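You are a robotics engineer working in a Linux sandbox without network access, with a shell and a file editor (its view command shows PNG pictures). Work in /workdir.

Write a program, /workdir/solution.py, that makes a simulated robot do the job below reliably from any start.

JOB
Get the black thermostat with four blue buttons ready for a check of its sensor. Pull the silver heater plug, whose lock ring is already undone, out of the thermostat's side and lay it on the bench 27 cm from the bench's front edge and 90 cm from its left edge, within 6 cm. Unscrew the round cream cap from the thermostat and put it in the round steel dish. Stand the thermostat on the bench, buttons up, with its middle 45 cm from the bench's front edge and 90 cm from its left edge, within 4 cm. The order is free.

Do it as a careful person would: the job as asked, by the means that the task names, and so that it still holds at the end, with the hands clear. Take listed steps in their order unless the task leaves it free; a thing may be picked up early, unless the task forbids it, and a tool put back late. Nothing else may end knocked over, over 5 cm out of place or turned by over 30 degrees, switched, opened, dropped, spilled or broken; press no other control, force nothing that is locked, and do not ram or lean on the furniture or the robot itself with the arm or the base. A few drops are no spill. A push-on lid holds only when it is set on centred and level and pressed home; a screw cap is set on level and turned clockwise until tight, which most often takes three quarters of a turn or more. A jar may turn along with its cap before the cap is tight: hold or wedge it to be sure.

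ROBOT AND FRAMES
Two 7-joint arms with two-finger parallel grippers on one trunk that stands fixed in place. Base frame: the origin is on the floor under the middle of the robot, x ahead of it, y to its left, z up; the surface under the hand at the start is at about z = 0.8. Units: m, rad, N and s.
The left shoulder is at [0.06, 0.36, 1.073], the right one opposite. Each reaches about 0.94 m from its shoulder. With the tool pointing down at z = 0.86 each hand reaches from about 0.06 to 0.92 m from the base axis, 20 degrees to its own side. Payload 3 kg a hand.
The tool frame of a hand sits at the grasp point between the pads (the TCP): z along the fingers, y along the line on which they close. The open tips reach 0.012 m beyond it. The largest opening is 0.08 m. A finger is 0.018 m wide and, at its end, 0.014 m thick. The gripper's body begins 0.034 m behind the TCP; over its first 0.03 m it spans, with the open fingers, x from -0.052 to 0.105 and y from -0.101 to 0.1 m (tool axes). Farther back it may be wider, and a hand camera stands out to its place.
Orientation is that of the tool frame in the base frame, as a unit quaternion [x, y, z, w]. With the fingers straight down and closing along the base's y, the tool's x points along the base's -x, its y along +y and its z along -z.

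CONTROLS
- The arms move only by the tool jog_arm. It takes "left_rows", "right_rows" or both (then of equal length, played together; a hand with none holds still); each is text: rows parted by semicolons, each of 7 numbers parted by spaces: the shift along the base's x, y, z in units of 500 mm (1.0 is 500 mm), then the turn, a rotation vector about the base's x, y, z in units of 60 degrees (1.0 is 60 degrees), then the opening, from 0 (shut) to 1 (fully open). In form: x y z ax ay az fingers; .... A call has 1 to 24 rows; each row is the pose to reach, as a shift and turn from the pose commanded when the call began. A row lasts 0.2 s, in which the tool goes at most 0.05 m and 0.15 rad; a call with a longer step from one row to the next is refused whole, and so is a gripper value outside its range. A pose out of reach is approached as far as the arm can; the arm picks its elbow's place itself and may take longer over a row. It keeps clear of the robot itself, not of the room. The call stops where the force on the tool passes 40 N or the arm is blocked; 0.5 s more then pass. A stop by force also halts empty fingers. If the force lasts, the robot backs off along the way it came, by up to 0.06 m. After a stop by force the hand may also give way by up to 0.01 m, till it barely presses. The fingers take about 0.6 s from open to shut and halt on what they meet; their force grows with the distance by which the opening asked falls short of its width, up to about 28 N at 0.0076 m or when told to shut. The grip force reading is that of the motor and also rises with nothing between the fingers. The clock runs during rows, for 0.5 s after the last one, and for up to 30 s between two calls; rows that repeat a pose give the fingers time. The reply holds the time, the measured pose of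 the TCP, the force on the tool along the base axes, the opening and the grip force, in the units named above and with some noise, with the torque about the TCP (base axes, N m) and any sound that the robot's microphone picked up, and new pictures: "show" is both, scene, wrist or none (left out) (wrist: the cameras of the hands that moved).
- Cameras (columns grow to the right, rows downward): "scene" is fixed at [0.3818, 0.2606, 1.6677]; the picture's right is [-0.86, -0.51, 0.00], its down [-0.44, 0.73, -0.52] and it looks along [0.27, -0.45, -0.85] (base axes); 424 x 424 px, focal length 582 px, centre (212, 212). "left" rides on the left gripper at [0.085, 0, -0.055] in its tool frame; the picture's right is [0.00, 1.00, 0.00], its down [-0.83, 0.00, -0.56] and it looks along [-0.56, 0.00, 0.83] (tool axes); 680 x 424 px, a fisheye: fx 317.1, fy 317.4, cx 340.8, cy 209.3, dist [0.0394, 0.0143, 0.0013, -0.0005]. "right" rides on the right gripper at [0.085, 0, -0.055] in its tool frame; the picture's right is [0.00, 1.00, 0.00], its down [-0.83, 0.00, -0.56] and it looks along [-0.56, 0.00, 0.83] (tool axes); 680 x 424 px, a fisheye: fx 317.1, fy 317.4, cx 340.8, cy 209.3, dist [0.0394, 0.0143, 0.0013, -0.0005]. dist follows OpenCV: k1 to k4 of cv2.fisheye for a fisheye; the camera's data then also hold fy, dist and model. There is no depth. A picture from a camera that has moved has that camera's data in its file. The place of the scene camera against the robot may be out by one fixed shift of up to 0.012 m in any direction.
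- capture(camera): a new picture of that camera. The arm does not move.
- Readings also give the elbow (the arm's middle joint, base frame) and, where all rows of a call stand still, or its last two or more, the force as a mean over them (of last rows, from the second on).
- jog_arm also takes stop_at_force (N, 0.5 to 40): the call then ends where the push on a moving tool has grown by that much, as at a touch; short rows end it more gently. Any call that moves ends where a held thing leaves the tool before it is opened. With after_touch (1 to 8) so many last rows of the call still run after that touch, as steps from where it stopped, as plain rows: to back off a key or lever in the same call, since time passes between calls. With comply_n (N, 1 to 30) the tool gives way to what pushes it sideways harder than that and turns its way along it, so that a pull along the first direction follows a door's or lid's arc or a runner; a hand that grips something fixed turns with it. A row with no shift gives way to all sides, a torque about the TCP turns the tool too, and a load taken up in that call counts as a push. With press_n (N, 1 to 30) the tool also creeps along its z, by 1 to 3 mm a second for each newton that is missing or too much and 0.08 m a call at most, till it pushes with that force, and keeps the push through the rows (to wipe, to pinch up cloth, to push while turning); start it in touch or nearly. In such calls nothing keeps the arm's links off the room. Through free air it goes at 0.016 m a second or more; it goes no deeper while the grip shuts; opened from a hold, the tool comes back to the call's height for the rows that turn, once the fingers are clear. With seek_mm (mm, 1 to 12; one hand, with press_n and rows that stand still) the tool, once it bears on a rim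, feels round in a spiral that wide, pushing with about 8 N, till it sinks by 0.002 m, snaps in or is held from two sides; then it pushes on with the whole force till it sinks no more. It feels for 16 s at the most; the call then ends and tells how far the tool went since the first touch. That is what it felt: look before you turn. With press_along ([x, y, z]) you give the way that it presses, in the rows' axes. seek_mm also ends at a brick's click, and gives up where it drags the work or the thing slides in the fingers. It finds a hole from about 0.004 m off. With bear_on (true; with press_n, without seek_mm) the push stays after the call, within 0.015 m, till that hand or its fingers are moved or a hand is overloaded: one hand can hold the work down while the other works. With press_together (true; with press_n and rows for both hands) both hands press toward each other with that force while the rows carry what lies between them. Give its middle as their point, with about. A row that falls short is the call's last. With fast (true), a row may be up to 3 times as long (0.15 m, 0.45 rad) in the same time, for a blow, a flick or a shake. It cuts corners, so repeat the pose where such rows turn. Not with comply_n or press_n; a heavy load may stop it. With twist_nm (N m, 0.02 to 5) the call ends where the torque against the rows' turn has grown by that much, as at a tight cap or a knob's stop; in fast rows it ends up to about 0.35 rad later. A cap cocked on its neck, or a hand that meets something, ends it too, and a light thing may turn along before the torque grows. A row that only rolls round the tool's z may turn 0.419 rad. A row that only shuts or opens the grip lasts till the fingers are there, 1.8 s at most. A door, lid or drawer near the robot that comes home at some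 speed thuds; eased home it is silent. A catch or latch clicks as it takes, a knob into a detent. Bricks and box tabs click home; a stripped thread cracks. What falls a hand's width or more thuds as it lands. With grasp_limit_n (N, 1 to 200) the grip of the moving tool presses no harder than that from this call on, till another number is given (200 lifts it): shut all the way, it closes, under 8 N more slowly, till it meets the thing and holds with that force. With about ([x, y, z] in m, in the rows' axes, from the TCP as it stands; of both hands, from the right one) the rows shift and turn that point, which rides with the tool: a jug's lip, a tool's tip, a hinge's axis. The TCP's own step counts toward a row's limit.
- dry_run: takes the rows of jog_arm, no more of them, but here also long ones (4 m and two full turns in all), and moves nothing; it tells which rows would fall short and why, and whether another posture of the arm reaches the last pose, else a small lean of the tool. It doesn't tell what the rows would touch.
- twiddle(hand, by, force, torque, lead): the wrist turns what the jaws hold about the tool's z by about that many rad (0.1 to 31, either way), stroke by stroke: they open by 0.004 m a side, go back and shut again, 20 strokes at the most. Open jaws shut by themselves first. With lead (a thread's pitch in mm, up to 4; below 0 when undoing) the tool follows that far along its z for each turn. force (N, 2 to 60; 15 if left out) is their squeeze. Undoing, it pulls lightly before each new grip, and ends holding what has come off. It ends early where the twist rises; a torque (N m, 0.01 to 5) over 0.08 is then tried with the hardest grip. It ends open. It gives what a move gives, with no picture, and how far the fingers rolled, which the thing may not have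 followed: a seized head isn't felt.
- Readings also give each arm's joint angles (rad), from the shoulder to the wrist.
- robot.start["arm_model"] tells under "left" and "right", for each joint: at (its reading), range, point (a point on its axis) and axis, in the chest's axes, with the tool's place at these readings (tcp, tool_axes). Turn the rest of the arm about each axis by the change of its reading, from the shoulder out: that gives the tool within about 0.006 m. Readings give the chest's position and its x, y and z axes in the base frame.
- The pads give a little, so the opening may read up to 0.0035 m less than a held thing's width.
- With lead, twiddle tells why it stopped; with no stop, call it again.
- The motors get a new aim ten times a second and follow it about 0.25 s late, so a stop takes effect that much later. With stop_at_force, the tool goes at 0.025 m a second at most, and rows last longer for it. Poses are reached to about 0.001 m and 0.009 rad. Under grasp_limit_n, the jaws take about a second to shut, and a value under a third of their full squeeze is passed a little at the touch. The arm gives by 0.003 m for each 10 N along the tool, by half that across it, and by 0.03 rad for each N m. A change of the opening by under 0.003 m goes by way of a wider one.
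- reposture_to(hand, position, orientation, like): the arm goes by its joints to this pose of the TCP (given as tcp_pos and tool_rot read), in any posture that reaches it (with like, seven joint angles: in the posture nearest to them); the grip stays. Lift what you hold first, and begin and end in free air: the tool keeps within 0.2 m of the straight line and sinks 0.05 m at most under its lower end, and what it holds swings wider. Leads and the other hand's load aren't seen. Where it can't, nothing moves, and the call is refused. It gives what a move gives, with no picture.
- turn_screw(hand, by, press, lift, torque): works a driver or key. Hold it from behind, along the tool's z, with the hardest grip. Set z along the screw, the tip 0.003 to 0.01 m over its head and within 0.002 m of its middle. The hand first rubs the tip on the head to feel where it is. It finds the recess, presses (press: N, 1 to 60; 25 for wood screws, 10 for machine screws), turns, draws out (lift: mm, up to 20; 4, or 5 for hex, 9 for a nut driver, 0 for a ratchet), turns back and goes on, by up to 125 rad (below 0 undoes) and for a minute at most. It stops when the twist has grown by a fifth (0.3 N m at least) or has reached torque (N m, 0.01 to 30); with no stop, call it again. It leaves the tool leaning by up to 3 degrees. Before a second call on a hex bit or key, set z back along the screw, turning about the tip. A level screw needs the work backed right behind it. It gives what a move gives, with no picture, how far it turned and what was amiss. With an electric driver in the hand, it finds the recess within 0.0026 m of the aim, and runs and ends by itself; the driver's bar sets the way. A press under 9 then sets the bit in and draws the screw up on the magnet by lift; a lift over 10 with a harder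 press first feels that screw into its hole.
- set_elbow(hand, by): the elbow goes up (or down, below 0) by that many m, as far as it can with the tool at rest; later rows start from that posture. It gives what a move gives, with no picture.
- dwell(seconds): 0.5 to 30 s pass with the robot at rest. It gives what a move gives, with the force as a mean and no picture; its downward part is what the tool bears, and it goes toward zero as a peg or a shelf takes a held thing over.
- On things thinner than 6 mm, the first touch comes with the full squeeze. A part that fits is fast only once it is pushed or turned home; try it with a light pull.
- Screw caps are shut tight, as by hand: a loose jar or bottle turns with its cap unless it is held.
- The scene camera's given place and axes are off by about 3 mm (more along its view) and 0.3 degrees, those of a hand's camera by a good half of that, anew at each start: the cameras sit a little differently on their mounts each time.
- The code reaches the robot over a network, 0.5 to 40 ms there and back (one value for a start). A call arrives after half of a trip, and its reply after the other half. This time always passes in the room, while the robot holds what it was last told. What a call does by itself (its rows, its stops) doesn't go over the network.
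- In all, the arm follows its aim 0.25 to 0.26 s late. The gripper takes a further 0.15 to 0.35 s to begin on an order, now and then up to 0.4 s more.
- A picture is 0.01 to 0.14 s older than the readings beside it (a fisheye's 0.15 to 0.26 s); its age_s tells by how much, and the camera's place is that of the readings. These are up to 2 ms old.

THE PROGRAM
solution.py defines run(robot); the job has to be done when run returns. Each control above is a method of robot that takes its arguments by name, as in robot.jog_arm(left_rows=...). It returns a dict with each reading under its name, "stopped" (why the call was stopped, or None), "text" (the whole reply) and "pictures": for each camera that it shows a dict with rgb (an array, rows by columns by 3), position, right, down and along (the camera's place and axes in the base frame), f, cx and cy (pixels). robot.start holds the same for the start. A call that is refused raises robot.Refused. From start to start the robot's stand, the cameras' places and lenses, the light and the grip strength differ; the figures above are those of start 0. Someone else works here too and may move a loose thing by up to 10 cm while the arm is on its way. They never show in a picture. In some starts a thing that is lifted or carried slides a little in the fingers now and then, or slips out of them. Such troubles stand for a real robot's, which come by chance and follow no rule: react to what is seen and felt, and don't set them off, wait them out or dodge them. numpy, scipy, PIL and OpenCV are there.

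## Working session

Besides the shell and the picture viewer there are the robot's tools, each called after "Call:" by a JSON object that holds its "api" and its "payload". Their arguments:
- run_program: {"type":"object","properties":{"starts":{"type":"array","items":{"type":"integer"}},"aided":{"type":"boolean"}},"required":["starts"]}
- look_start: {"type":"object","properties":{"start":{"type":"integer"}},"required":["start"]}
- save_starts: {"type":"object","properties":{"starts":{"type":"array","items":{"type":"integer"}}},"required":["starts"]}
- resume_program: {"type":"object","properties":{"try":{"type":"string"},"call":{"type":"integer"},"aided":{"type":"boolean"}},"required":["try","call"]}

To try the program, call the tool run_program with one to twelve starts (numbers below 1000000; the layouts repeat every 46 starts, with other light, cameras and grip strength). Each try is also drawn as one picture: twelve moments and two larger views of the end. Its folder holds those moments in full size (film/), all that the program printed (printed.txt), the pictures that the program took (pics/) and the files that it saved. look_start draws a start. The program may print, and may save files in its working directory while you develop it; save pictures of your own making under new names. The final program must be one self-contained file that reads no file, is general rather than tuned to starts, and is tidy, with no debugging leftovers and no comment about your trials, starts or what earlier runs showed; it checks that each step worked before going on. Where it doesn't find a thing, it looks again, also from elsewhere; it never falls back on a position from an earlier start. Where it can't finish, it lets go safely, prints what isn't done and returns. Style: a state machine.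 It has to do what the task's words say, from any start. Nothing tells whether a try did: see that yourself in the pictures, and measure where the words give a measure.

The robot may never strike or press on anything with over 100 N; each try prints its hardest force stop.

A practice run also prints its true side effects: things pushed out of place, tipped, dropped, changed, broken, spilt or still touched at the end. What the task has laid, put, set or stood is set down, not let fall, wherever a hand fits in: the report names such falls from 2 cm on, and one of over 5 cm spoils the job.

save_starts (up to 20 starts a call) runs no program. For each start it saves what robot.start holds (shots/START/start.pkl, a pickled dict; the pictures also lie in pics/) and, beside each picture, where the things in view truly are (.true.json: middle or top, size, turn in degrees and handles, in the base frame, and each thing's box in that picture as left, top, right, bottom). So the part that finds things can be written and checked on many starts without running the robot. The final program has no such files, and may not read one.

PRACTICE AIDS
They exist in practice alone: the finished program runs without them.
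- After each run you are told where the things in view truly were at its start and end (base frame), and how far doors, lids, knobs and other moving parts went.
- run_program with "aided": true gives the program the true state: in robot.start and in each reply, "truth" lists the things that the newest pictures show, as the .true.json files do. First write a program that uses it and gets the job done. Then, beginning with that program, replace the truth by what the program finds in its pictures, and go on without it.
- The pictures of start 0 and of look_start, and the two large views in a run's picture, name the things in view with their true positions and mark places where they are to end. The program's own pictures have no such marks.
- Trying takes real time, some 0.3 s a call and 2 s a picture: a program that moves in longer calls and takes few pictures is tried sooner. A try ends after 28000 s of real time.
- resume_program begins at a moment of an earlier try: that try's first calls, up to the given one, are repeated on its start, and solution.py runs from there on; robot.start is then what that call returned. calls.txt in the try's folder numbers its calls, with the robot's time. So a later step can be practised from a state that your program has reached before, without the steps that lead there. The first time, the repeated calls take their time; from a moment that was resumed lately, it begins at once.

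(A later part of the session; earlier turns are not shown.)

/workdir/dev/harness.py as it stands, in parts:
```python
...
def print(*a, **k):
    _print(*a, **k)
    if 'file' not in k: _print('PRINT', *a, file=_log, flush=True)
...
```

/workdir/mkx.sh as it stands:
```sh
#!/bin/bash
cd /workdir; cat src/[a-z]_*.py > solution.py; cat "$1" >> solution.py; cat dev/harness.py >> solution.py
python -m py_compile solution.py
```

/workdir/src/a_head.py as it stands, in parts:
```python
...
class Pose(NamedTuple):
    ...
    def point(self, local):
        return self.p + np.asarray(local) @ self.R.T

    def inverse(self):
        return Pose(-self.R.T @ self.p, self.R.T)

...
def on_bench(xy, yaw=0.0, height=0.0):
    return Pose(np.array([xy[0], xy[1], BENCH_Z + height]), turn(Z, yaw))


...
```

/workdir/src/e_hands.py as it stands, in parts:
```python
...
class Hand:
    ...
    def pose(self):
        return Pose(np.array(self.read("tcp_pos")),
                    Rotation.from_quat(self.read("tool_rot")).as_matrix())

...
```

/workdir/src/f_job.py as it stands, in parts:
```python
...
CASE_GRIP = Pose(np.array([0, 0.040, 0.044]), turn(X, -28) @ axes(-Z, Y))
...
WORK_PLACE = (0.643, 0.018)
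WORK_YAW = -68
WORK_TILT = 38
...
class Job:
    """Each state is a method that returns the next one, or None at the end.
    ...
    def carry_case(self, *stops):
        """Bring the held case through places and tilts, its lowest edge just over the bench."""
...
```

```bash
cd /workdir && sed -n '/\.73 /,/\.86 /p' runs/048_start30/log.txt | grep -v "SOUND" | cut -c1-135 | head -30; echo ...; sed -n '/lay_plug/,$p' runs/048_start30/log.txt | grep "TRUE\|stand_case" | cut -c1-135; echo; sed -n '/\.19 /,/\.27 /p' runs/048_start36/log.txt | cut -c1-135
```

```text
  .73 120.6 unscrew r p=[0.6511, 0.0016, 0.8778] F=[1.54, -0.5, -0.18] o=0.0696,0.046
  .74 124.3 unscrew/rock_off r p=[0.6539, -0.0052, 0.8838] F=[-1.1, -1.21, 1.01] o=0.0694,0.0455
      TRUE 125.8 heater plug [0.574, 0.014, 0.843] -62.0 90
      TRUE 125.8 sensor cap [0.655, -0.003, 0.879] -8.0 53
   STOP 75 125.8 unscrew stopped in row 3 (right hand): the held thing left the tool; the commanded pose is now the measured one
  .75 125.8 unscrew r p=[0.6694, -0.0384, 0.9098] F=[-0.7, 0.3, -0.9] o=0.0696,0.0
PRINT unscrew: the right hand didn't get there: stopped in row 3 (right hand): the held thing left the tool
  .76 127.6 recover/clear r p=[0.6689, -0.038, 0.9093] F=[-0.1, 0.11, -0.12] o=0.0696,0.0142
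  .77 128.8 recover/clear r p=[0.7013, -0.1179, 0.975] F=[-1.5, 1.3, -0.3] o=0.0696,0.0142
  .78 129.5 recover/clear r p=[0.7017, -0.119, 0.9883] F=[-0.9, -0.1, 0.3] o=0.0696,0.0142
  .79 132.9 recover/clear r p=[0.45, -0.3506, 1.1186] F=[0.9, -0.3, -0.4] o=0.0696,0.0802
  .80 134.1 recover/clear/set_case_down/level_case/carry_case l p=[0.6678, 0.0636, 0.8535] F=[0.11, -1.65, 7.79] o=0.0696,0.0802
  .81 135.2 recover/clear/set_case_down/level_case/carry_case l p=[0.6673, 0.0643, 0.8536] F=[1.44, -0.87, 5.12] o=0.0696,0.0802
  .82 136.3 recover/clear/set_case_down/level_case/carry_case l p=[0.6672, 0.0641, 0.8541] F=[0.27, 0.15, -0.95] o=0.0696,0.0802
      TRUE 141.7 heater plug [0.625, -0.001, 0.832] 109.0 92
      TRUE 141.7 thermostat [0.627, 0.062, 0.83] -86.0 2
      TRUE 141.7 sensor cap [0.684, 0.067, 0.831] 94.0 91
  .83 141.7 recover/clear/set_case_down/level_case/carry_case l p=[0.6248, 0.1046, 0.8446] F=[-0.7, 0.2, -1.1] o=0.0696,0.0802
  .84 142.4 recover/clear/set_case_down/level_case/carry_case l p=[0.6249, 0.1046, 0.8447] F=[-0.3, 0.19, -1.04] o=0.0695,0.0802
  .85 143.1 recover/clear/set_case_down l p=[0.6255, 0.1041, 0.8422] F=[1.0, 0.6, 0.4] o=0.0696,0.0802
  .86 145.0 recover/clear/set_case_down l p=[0.6255, 0.1042, 0.8423] F=[-0.06, -0.02, 0.26] o=0.0802,0.0802
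...
      TRUE 303.1 heater plug [0.58, 0.0, 0.815] -65.0 90
      TRUE 304.2 heater plug [0.584, 0.002, 0.807] 167.0 92
      TRUE 312.0 thermostat [0.758, -0.005, 0.832] -70.0 2
  .201 312.0 stand_case/carry_case l p=[0.7439, 0.0317, 0.8459] F=[0.2, -0.2, -0.5] o=0.0696,0.0796
  .202 313.5 stand_case/clear/set_case_down l p=[0.7438, 0.0318, 0.8442] F=[-0.1, -0.1, 3.5] o=0.0695,0.0796
  .203 314.8 stand_case/clear/set_case_down l p=[0.7441, 0.0318, 0.842] F=[-0.23, -0.07, 1.33] o=0.0801,0.0796
  .204 316.7 stand_case/clear l p=[0.7289, 0.0798, 0.9406] F=[0.1, 0.0, 0.2] o=0.0801,0.0796
  .205 317.6 stand_case/clear l p=[0.728, 0.0782, 0.9893] F=[-0.8, -0.1, 0.0] o=0.0801,0.0796
  .206 321.1 stand_case/clear l p=[0.4495, 0.5775, 1.1216] F=[0.7, -0.9, -0.2] o=0.0801,0.0796

  .19 26.6 grip_case l p=[0.7188, 0.1398, 0.8445] F=[0.24, 0.07, 0.23] o=0.0693,0.0798
      TRUE 31.1 heater plug [0.572, 0.028, 0.842] -71.0 90
      TRUE 31.1 thermostat [0.633, 0.041, 0.841] -161.0 26
      TRUE 31.1 sensor cap [0.65, -0.005, 0.866] -161.0 64
  .20 31.1 present_cap/carry_case l p=[0.6661, 0.0656, 0.8608] F=[0.6, -1.4, 4.4] o=0.0717,0.0798
PRINT present_cap: the thermostat has turned in the fingers
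  .21 31.8 recover/clear r p=[0.4478, -0.3476, 1.1202] F=[-0.12, -0.05, 0.04] o=0.0717,0.0798
  .22 33.0 recover/clear/set_case_down/level_case/carry_case l p=[0.6659, 0.0656, 0.8608] F=[0.17, -0.19, 1.99] o=0.0717,0.0798
  .23 34.1 recover/clear/set_case_down/level_case/carry_case l p=[0.6659, 0.0656, 0.8608] F=[0.25, -0.25, 0.39] o=0.0717,0.0798
      TRUE 36.8 heater plug [0.569, 0.015, 0.832] 25.0 90
      TRUE 36.8 thermostat [0.63, 0.032, 0.828] -159.0 0
      TRUE 36.8 sensor cap [0.65, -0.019, 0.829] -159.0 90
   STOP 24 36.8 recover/clear/set_case_down/level_case/carry_case stopped in row 11 (left hand): the held thing left the tool; the comm
  .24 36.8 recover/clear/set_case_down/level_case/carry_case l p=[0.6607, 0.0903, 0.8632] F=[0.5, -2.4, 0.9] o=0.0,0.0798
PRINT recover: the thermostat didn't come along
  .25 37.5 recover/clear r p=[0.4483, -0.3482, 1.1207] F=[-0.13, -0.04, -0.09] o=0.0,0.0798
  .26 38.6 recover/clear l p=[0.6611, 0.0917, 0.8622] F=[0.29, 0.21, 0.14] o=0.0139,0.0798
  .27 39.7 recover/clear l p=[0.6999, 0.134, 0.9552] F=[-0.7, -0.7, -0.5] o=0.0139,0.0798
```

View /workdir/runs/048_start30/film.png

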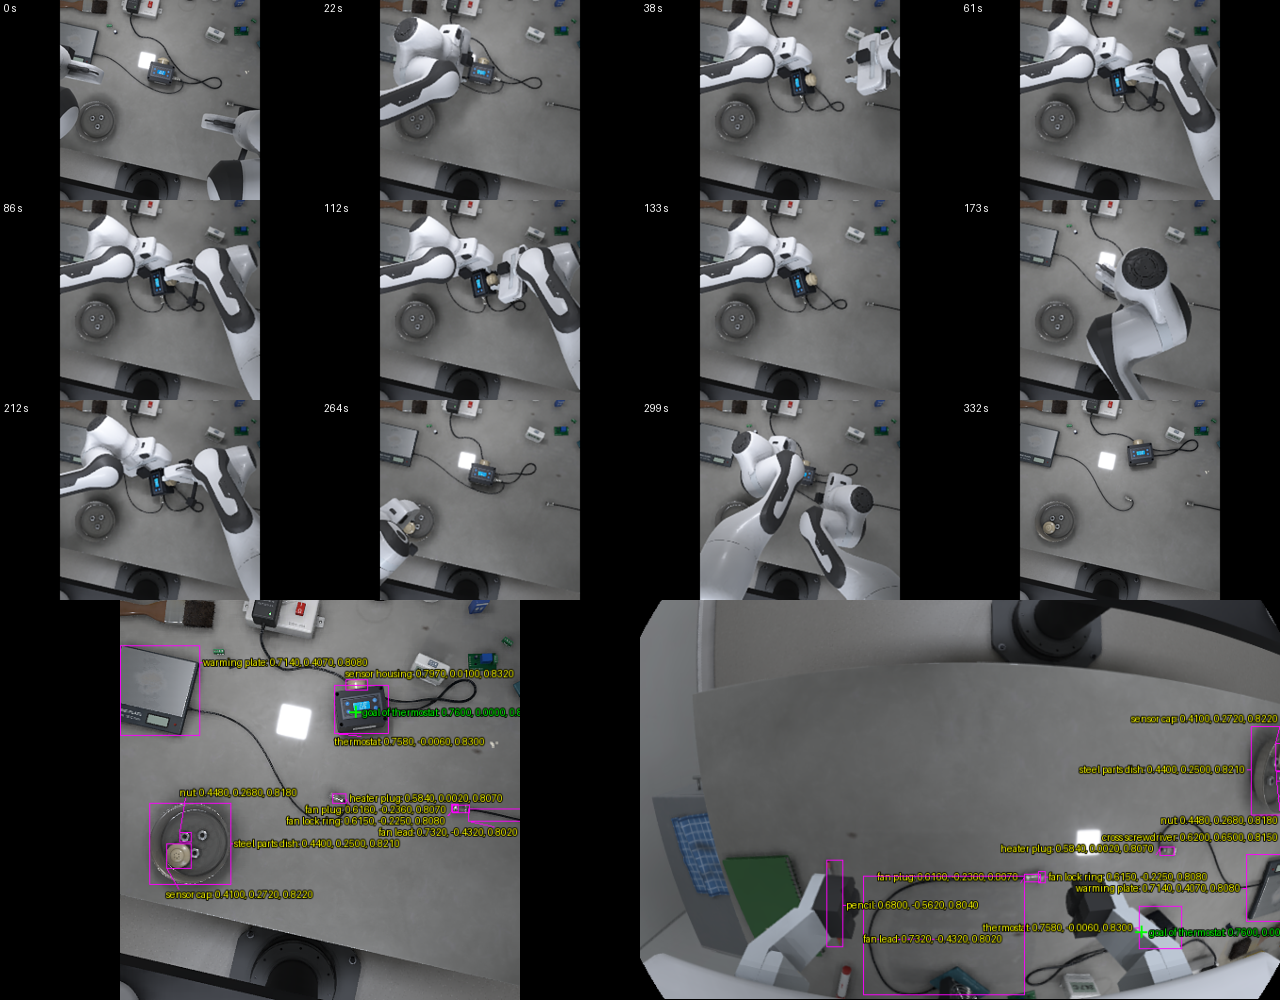

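```bash
cd /workdir && cat > dev/x7.py <<'E'

def run(robot):
    job = Job(robot); h = job.left
    def rep(tag):
        t = robot.truth['thermostat']; held = h.pose @ CASE_GRIP.inverse()
        print(tag, 'o', h.opening, 'F', np.round(h.force, 1), 'dz', round(1000 * (h.pose.p - h.aim.p)[2], 1), 'case in grip', np.round(1000 * held.inverse().point(t['centre']) - [0, 0, 28]), t['tilt'], round(np.degrees(np.arcsin(held.R[2, 0]))))
    play = h.play
    def chunks(poses):
        for k in range(0, len(poses), 2):
            play(poses[k:k + 2]); rep(k)
        return True
    h.play = chunks
    job.dish = np.array([0.48, 0.3, 0.8]); job.case_width = h.opening
    job.carry_case((on_bench(WORK_PLACE, WORK_YAW), WORK_TILT))
E
./mkx.sh dev/x7.py
```

```text
(no output)
```

Call:
{"api": "resume_program", "payload": {"try": "048_start36", "call": 19, "aided": true}}

```text
start 36: the program ran to its end; ended at 37 s after 10 calls; force stops 0; side effects: thermostat is still touched; picture: runs/049_start36/film.png
truly, at the start (base frame, m): heater plug middle [0.714, 0.037, 0.832], turned 104.0 degrees; sensor housing middle [0.762, 0.101, 0.829], slid to 0.0 (shut 0.0, open 0.0); thermostat middle [0.72, 0.1, 0.828], turned -90.0 degrees; fan lock ring middle [0.665, -0.175, 0.808], turned to 360.0 degrees (shut 0.0, open 360.0); fan plug middle [0.666, -0.186, 0.807], turned 11.0 degrees; nut middle [0.508, 0.286, 0.818], turned -40.0 degrees; nut middle [0.472, 0.292, 0.818], turned -90.0 degrees; nut middle [0.498, 0.318, 0.818], turned -70.0 degrees; steel parts dish middle [0.49, 0.3, 0.821], turned -90.0 degrees; heater lead middle [0.695, 0.172, 0.805]; heater lock ring middle [0.714, 0.048, 0.832], turned to 360.0 degrees (shut 0.0,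 open 360.0); sensor cap middle [0.775, 0.101, 0.829], turned -90.0 degrees; fan lead middle [0.782, -0.382, 0.802]; supply lead middle [0.779, 0.041, 0.807]
truly, at the end (base frame, m): heater plug middle [0.573, 0.029, 0.843], turned -71.0 degrees; sensor housing middle [0.647, 0.009, 0.866], slid to -0.0 (shut 0.0, open 0.0); thermostat middle [0.635, 0.042, 0.842], turned -161.0 degrees; work bench top [0.75, 0.1, 0.8], turned -90.0 degrees; supply lead middle [0.714, 0.057, 0.811]; sensor cap middle [0.65, -0.001, 0.873], turned -161.0 degrees; heater lock ring middle [0.583, 0.033, 0.843], turned to 360.0 degrees (shut 0.0, open 360.0); heater lead middle [0.647, 0.186, 0.806]; fan lock ring middle [0.665, -0.175, 0.808], turned to 360.0 degrees (shut 0.0, open 360.0); fan plug middle [0.666, -0.186, 0.807], turned 11.0 degrees; nut middle [0.508, 0.286, 0.818], turned -40.0 degrees; unit button middle [0.915, -0.07, 0.858], slid to -0.0 (shut 0.0, open 0.002); room thermometer middle [0.921, -0.071, 0.829], turned -102.0 degrees; steel parts dish middle [0.49, 0.3, 0.821], turned -90.0 degrees; nut middle [0.472, 0.292, 0.818], turned -90.0 degrees; nut middle [0.498, 0.318, 0.818], turned -70.0 degrees
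truly, parts that move: sensor housing slides from 0 (shut) to 0 (open) mm: 0 at the start, 0 to 0 on the way, -0 at the end; fan lock ring turns from 0 (shut) to 360 (open) degrees: 360 at the start, 360 to 360 on the way, 360 at the end; heater lock ring turns from 0 (shut) to 360 (open) degrees: 360 at the start, 360 to 360 on the way, 360 at the end; unit button slides from 0 (shut) to 2 (open) mm: -0 at the start, -0 to -0 on the way, -0 at the end; socket switch turns from -12 (shut) to 12 (open) degrees: 12 at the start, 12 to 12 on the way, 12 at the end
0 o 0.069 F [-0.5  1.   0.2] dz -0.6 case in grip [ 0. -0. -1.] 0 0
2 o 0.069 F [-0.8 -0.4 -0.2] dz -0.6 case in grip [ 0. -0. -0.] 0 0
4 o 0.069 F [-1.1  0.8  3.9] dz -0.5 case in grip [ 0.  0. -1.] 0 0
6 o 0.069 F [-0.5  0.8  0. ] dz -0.5 case in grip [ 1.  0. -1.] 0 0
8 o 0.069 F [0.1 0.3 0.6] dz -0.4 case in grip [ 1.  0. -1.] 0 0
10 o 0.069 F [ 1.  -0.1 -0.3] dz -0.1 case in grip [ 0. -0.  0.] 0 0
12 o 0.0702 F [ 0.5 -1.8  0.9] dz 1.9 case in grip [-4.  1. -6.] 0 5
14 o 0.0702 F [ 1.1 -2.2  5.4] dz 2.1 case in grip [-4.  2. -5.] 11 16
16 o 0.0702 F [ 1.8 -2.1  5. ] dz 2.8 case in grip [-3.  1. -5.] 21 27
18 o 0.0702 F [1.1 0.6 6.7] dz 3.5 case in grip [-4.  1. -5.] 33 38
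```

```bash
cd /workdir && ./mk.sh && wc -l solution.py src/* && cat mk.sh && cat src/a_head.py
```

```text
 1091 solution.py
  192 src/a_head.py
   64 src/b_case.py
   71 src/c_bench.py
   87 src/d_small.py
  171 src/e_hands.py
  506 src/f_job.py
 2182 total
#!/bin/bash
cd /workdir; cat src/[a-z]_*.py > solution.py
[ "$1" = dev ] && cat dev/harness.py >> solution.py
python -m py_compile solution.py
"""Ready the thermostat for a check of its sensor.

The left hand holds the case. The right hand unscrews the cap and puts it in the dish, then
pulls the heater plug and lays it down. Last, the left hand stands the case at its place.

The case's own frame has its origin in the middle of its underside, x along the cap's axis,
y away from the plug's end and z up.
"""
from itertools import chain, pairwise
from typing import NamedTuple

import cv2
import numpy as np
from scipy.optimize import minimize
from scipy.spatial.transform import Rotation

# The job: distances from the bench's front and left edges.
PLUG_PLACE = (0.27, 0.90)
CASE_PLACE = (0.45, 0.90)

# Sizes of the things. Places on the case are in its own frame; heights are over the bench.
BENCH_Z = 0.8
CASE_HALF = np.array([0.0345, 0.047])
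PANEL = np.array([0.0007, -0.0011, 0.056])
DISPLAY_HALF = np.array([0.0075, 0.0155])
BUTTONS = np.array([[x, y, 0] for x in (-0.0075, 0.0075) for y in (-0.0255, 0.0255)])
BUTTON_RADIUS = 0.00375
CAP_MIDDLE = np.array([0.055, 0.001, 0.029])
CAP_HALF_HEIGHT = 0.0075
CAP_CIRCLES = ((-0.0075, 0.0235), (-0.0005, 0.0235), (0.0075, 0.011))
NECK_RADIUS = 0.0195
NECK_CIRCLES = ((-0.0205, NECK_RADIUS), (-0.002, NECK_RADIUS))
PLUG_HALF = np.array([0.0145, 0.0065])
DISH_RIM = (0.042, 0.074)
DISH_FLOOR = (0.014, 0.062)

X, Y, Z = np.eye(3)


# ---------------------------------------------------------------- geometry

class Pose(NamedTuple):
    p: np.ndarray
    R: np.ndarray

    def __matmul__(self, other):
        return Pose(self.point(other.p), self.R @ other.R)

    def point(self, local):
        return self.p + np.asarray(local) @ self.R.T

    def inverse(self):
        return Pose(-self.R.T @ self.p, self.R.T)

    def shifted(self, by):
        return Pose(self.p + by, self.R)

    def backed(self, by):
        """The same tool pose, drawn back along the fingers."""
        return self.shifted(-by * self.R[:, 2])

    @property
    def yaw(self):
        return np.degrees(np.arctan2(self.R[1, 0], self.R[0, 0]))


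def unit(v):
    return np.asarray(v, float) / np.linalg.norm(v)


def turn(axis, degrees):
    return Rotation.from_rotvec(unit(axis) * np.radians(degrees)).as_matrix()


def axes(z, x):
    """The rotation with this z axis and an x axis as near to x as may be."""
    z = unit(z)
    x = unit(x - z * np.dot(x, z))
    return np.column_stack([x, np.cross(z, x), z])


def on_bench(xy, yaw=0.0, height=0.0):
    return Pose(np.array([xy[0], xy[1], BENCH_Z + height]), turn(Z, yaw))


def gap(a, b):
    """Distance along the bench."""
    return np.linalg.norm(np.asarray(a)[..., :2] - np.asarray(b)[..., :2], axis=-1)


def off_case(case, points):
    """Distance along the bench from the standing case, its neck included."""
    local = case.inverse().point(points)[..., :2]
    body = np.linalg.norm(np.maximum(np.abs(local) - CASE_HALF, 0), axis=-1)
    neck = np.linalg.norm(np.maximum(np.abs(local - [0.045, 0]) - [0.011, 0.02], 0), axis=-1)
    return np.minimum(body, neck)


def pivot(a, b, axis, degrees):
    """The point about which a turn by this angle takes a to b."""
    return (a + b) / 2 + np.cross(axis, b - a) / (2 * np.tan(np.radians(degrees) / 2))


def wrapped(degrees, period=360.0):
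    return (degrees + period / 2) % period - period / 2


DOWN = axes(-Z, -X)


# ---------------------------------------------------------------- pictures

class Picture:
    """A camera's picture, white-balanced on the grey room, with its projection."""

    def __init__(self, data):
        self.data = data
        self.position = np.asarray(data["position"], float)
        self.R = np.column_stack([data["right"], data["down"], data["along"]])
        rgb = np.asarray(data["rgb"], np.float32)
        level = rgb.mean(axis=2)
        grey = rgb[(level > 0.6 * np.median(level)) & (rgb.max(axis=2) < 245)] + 1
        cast = np.median(grey / grey.mean(axis=1, keepdims=True), axis=0) if len(grey) else 1
        red, green, blue = np.moveaxis(rgb / cast, 2, 0).astype(np.float32)
        self.light = (red + green + blue) / 3
        self.blue = (blue - red) / (blue + red + 30)
        self.cream = (0.5 * (red + green) - blue) / (0.5 * (red + green) + blue + 30)

    def pixels(self, points):
        """Column and row of base-frame points; far off the picture for those out of view."""
        x, y, z = np.moveaxis((np.asarray(points) - self.position) @ self.R, -1, 0)
        if self.data.get("model") == "fisheye":
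            radius = np.maximum(np.hypot(x, y), 1e-9)
            angle = np.arctan2(radius, z)
            scale = angle * np.polyval([*self.data["dist"][::-1], 1], angle ** 2) / radius
            shown = angle < 1.12
        else:
            scale = 1 / np.maximum(z, 1e-9)
            shown = z > 0
        column = self.data["cx"] + self.data["f"] * x * scale
        row = self.data["cy"] + self.data.get("fy", self.data["f"]) * y * scale
        return np.where(shown, column, -1e3), np.where(shown, row, -1e3)

    def sample(self, layer, points):
        """The layer's values at these points; nan where the picture doesn't show them."""
        return values_at(layer, *self.pixels(points))


def values_at(layer, columns, rows):
    maps = (np.atleast_2d(np.clip(a, -1e3, 1e4)).astype(np.float32) for a in (columns, rows))
    values = cv2.remap(layer, *maps, cv2.INTER_LINEAR, borderValue=float("nan"))
    return values.reshape(np.shape(columns))


def grid(half_x, half_y, pitch):
    """Points of a level patch round the origin; rows run along x, columns along y."""
    xs, ys = (pitch * np.arange(-n, n + 1) for n in (round(half_x / pitch), round(half_y / pitch)))
    x, y = np.meshgrid(xs, ys, indexing="ij")
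    return np.stack([x, y, np.zeros_like(x)], axis=-1)


def peak(scores, allowed=True):
    """Index of the highest of the allowed scores."""
    return np.unravel_index(np.where(allowed, scores, -np.inf).argmax(), scores.shape)


def filtered(image, kernel):
    return cv2.filter2D(image.astype(np.float32), -1, kernel.astype(np.float32),
                        borderType=cv2.BORDER_CONSTANT)


def blurred(image, sigma):
    return cv2.GaussianBlur(image.astype(np.float32), (0, 0), sigma)


def morphed(image, operation, width):
    disc = cv2.getStructuringElement(cv2.MORPH_ELLIPSE, (width, width))
    return cv2.morphologyEx(image.astype(np.float32), operation, disc)


def correlation(a, b):
    a, b = a - a.mean(), b - b.mean()
    return float((a * b).sum() / (np.sqrt((a * a).sum() * (b * b).sum()) + 1e-9))


def best_near(score, start, steps):
    """Climb a score from start; steps are the first strides of its arguments."""
    start, steps = np.asarray(start, float), np.asarray(steps, float)
    simplex = np.vstack([np.zeros(len(start)), np.eye(len(start))])
    result = minimize(lambda v: -score(start + v * steps), simplex[0], method="Nelder-Mead",
                      options=dict(initial_simplex=simplex, xatol=0.02, fatol=1e-4))
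    return start + result.x * steps, -result.fun
```

```bash
cd /workdir && cat src/e_hands.py
```

```text
# ---------------------------------------------------------------- moving the hands

SHOULDERS = {"left": np.array([0.06, 0.36]), "right": np.array([0.06, -0.36])}
PARKS = {"left": Pose(np.array([0.45, 0.58, 1.12]), turn(Y, 20) @ DOWN),
         "right": Pose(np.array([0.45, -0.35, 1.12]), turn(Y, 20) @ DOWN)}
CAMERA_AT = np.array([0.085, 0, -0.055])
CAMERA_LEAN = 34.2
FULL_OPENING = 0.08
FULL_GRIP = 200


class Trouble(Exception):
    """A step didn't go as planned."""


def between(start, end, stride, sweep):
    """Poses from start (left out) to end, at most stride metres and sweep radians apart."""
    shift = end.p - start.p
    spin = Rotation.from_matrix(end.R @ start.R.T).as_rotvec()
    count = int(np.ceil(max(np.linalg.norm(shift) / stride, np.linalg.norm(spin) / sweep, 1)))
    return [Pose(start.p + shift * k, Rotation.from_rotvec(spin * k).as_matrix() @ start.R)
            for k in np.arange(1, count + 1) / count]


def view_of(target, heading, lean, distance):
    """Tool pose whose camera looks at a point along a heading, leaning from straight down."""
    tool = turn(Z, heading) @ turn(Y, CAMERA_LEAN - lean) @ DOWN
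    along = turn(Z, heading) @ turn(Y, -lean) @ -Z
    return Pose(np.asarray(target) - along * distance - tool @ CAMERA_AT, tool)


class Hand:
    """One arm with its gripper. The aim is the pose last commanded, jaws the opening asked."""

    def __init__(self, robot, side, readings):
        self.robot, self.side, self.readings = robot, side, readings
        self.posture = self.read("joint angles")
        self.aim = self.pose
        self.jaws = 0.0 if self.read("grasp_force") > 5 else self.opening

    def read(self, name):
        return self.readings[f"{self.side}_{name}"]

    @property
    def pose(self):
        return Pose(np.array(self.read("tcp_pos")),
                    Rotation.from_quat(self.read("tool_rot")).as_matrix())

    @property
    def opening(self):
        return self.read("opening")

    @property
    def force(self):
        """The force on the tool, as a mean where the last call gave one."""
        return np.array(self.readings.get(f"{self.side}_mean force", self.read("force")))

    def holds(self, widths):
        return self.jaws == 0 and widths[0] < self.opening < widths[1]

    def bearing(self, place):
        """The heading from the shoulder to a place."""
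        x, y = np.asarray(place)[:2] - SHOULDERS[self.side]
        return np.degrees(np.arctan2(y, x))

    def rows(self, poses):
        steps = [[*(pose.p - self.aim.p) / 0.5,
                  *Rotation.from_matrix(pose.R @ self.aim.R.T).as_rotvec() / (np.pi / 3),
                  min(1.0, self.jaws / FULL_OPENING)] for pose in poses]
        return {f"{self.side}_rows": "; ".join(" ".join(f"{v:.5f}" for v in step) for step in steps)}

    def reaches(self, *goals):
        """Whether the tool can go straight from here through these poses."""
        poses = [pose for a, b in pairwise((self.aim, *goals)) for pose in between(a, b, 0.2, 0.4)]
        return "fall short" not in self.robot.dry_run(**self.rows(poses))["text"]

    def play(self, poses, **options):
        """Run one call of rows. False if it was stopped or fell short."""
        reply = self.robot.jog_arm(**self.rows(poses), **options)
        self.readings.pop(f"{self.side}_mean force", None)
        self.readings.update(reply)
        miss = poses[-1].inverse() @ self.pose
        arrived = (not reply["stopped"] and "out of reach" not in reply["text"]
                   and np.linalg.norm(miss.p) < 0.02 and Rotation.from_matrix(miss.R).magnitude() < 0.1)
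        self.aim = poses[-1] if arrived else self.pose
        return arrived

    def try_move(self, goal, jaws=None, stride=0.04, sweep=0.125, settle=0, **options):
        """Go straight to a pose and stand there for settle rows. False if it didn't get there."""
        self.jaws = self.jaws if jaws is None else jaws
        poses = between(self.aim, goal, stride, sweep) + [goal] * settle
        return all(self.play(poses[k:k + 24], **options) for k in range(0, len(poses), 24))

    def move(self, goal, **options):
        if not self.try_move(goal, **options):
            why = (self.readings["stopped"] or "it fell short").split(";")[0]
            raise Trouble(f"the {self.side} hand didn't get there: {why}")

    def home_in(self, goal, within=0.001, **options):
        """Go to a pose and take out the miss that the joints' friction leaves."""
        for _ in range(4):
            self.move(goal, settle=1, **options)
            if np.linalg.norm(self.force) > 5:
                raise Trouble(f"the {self.side} hand has met something")
            if np.linalg.norm(self.pose.p - goal.p) < within:
                return
            self.aim = Pose(self.pose.p, goal.R)

    def look_from(self, goal, **options):
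        self.move(goal, settle=3, **options)
        return Picture(self.robot.capture(camera=self.side)["pictures"][self.side])

    def views(self, place, distances=(0.21, 0.38)):
        """Pictures of a place on the bench, from one side after another, as far as they are wanted."""
        for distance in distances:
            for swing, lean in ((0, 25), (50, 30), (-50, 30), (0, 48)):
                pose = view_of(on_bench(place).p, self.bearing(place) + swing, lean, distance)
                if self.reaches(pose):
                    yield self.look_from(pose, jaws=FULL_OPENING)

    def rise(self, height):
        """Go straight up to a height over the bench, if lower."""
        if self.aim.p[2] < BENCH_Z + height:
            self.move(on_bench(self.aim.p, 0, height)._replace(R=self.aim.R))

    def lower(self, height, force):
        """Go straight down until something is felt, or to a height over the bench."""
        self.try_move(on_bench(self.aim.p, 0, height)._replace(R=self.aim.R), stop_at_force=force)

    def bear_down(self, force):
        """Press what is held onto the bench, and keep pressing till this hand moves again."""
        self.play([self.aim] * 8, press_n=force, press_along=[0, 0, -1], bear_on=True)
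        self.aim = self.pose

    def ease_off(self):
        """Rise till the bench no longer pushes back."""
        for _ in range(6):
            if self.force[2] < 1.5:
                return
            self.move(self.aim.shifted(0.002 * Z), settle=2)
            self.aim = self.pose

    def rub_down(self, height):
        """Sink to a height over the bench, swinging a little along the jaws' line."""
        start = self.aim
        depth = max(0.0, start.p[2] - BENCH_Z - height)
        self.play([start.shifted(0.004 * np.sin(6 * np.pi * k) * start.R[:, 1] - depth * k * Z)
                   for k in np.arange(1, 25) / 24])

    def shut(self, force=FULL_GRIP):
        self.jaws = 0.0
        self.play([self.aim], grasp_limit_n=force)

    def let_go(self, room=0.014):
        self.jaws = min(FULL_OPENING, self.opening + room)
        self.play([self.aim])

    def park(self):
        """Draw the open hand back, up and out of the way."""
        if self.aim.p[2] < BENCH_Z + 0.15:
            self.try_move(self.aim.backed(0.11))
        goal = PARKS[self.side]
        if self.aim.p[2] < BENCH_Z + 0.19:
            self.try_move(on_bench(self.aim.p, 0, 0.19)._replace(R=self.aim.R))
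        if not self.try_move(goal, jaws=FULL_OPENING):
            self.readings.update(self.robot.reposture_to(
                hand=self.side, position=list(goal.p), like=list(self.posture),
                orientation=list(Rotation.from_matrix(goal.R).as_quat())))
            self.aim = self.pose
```

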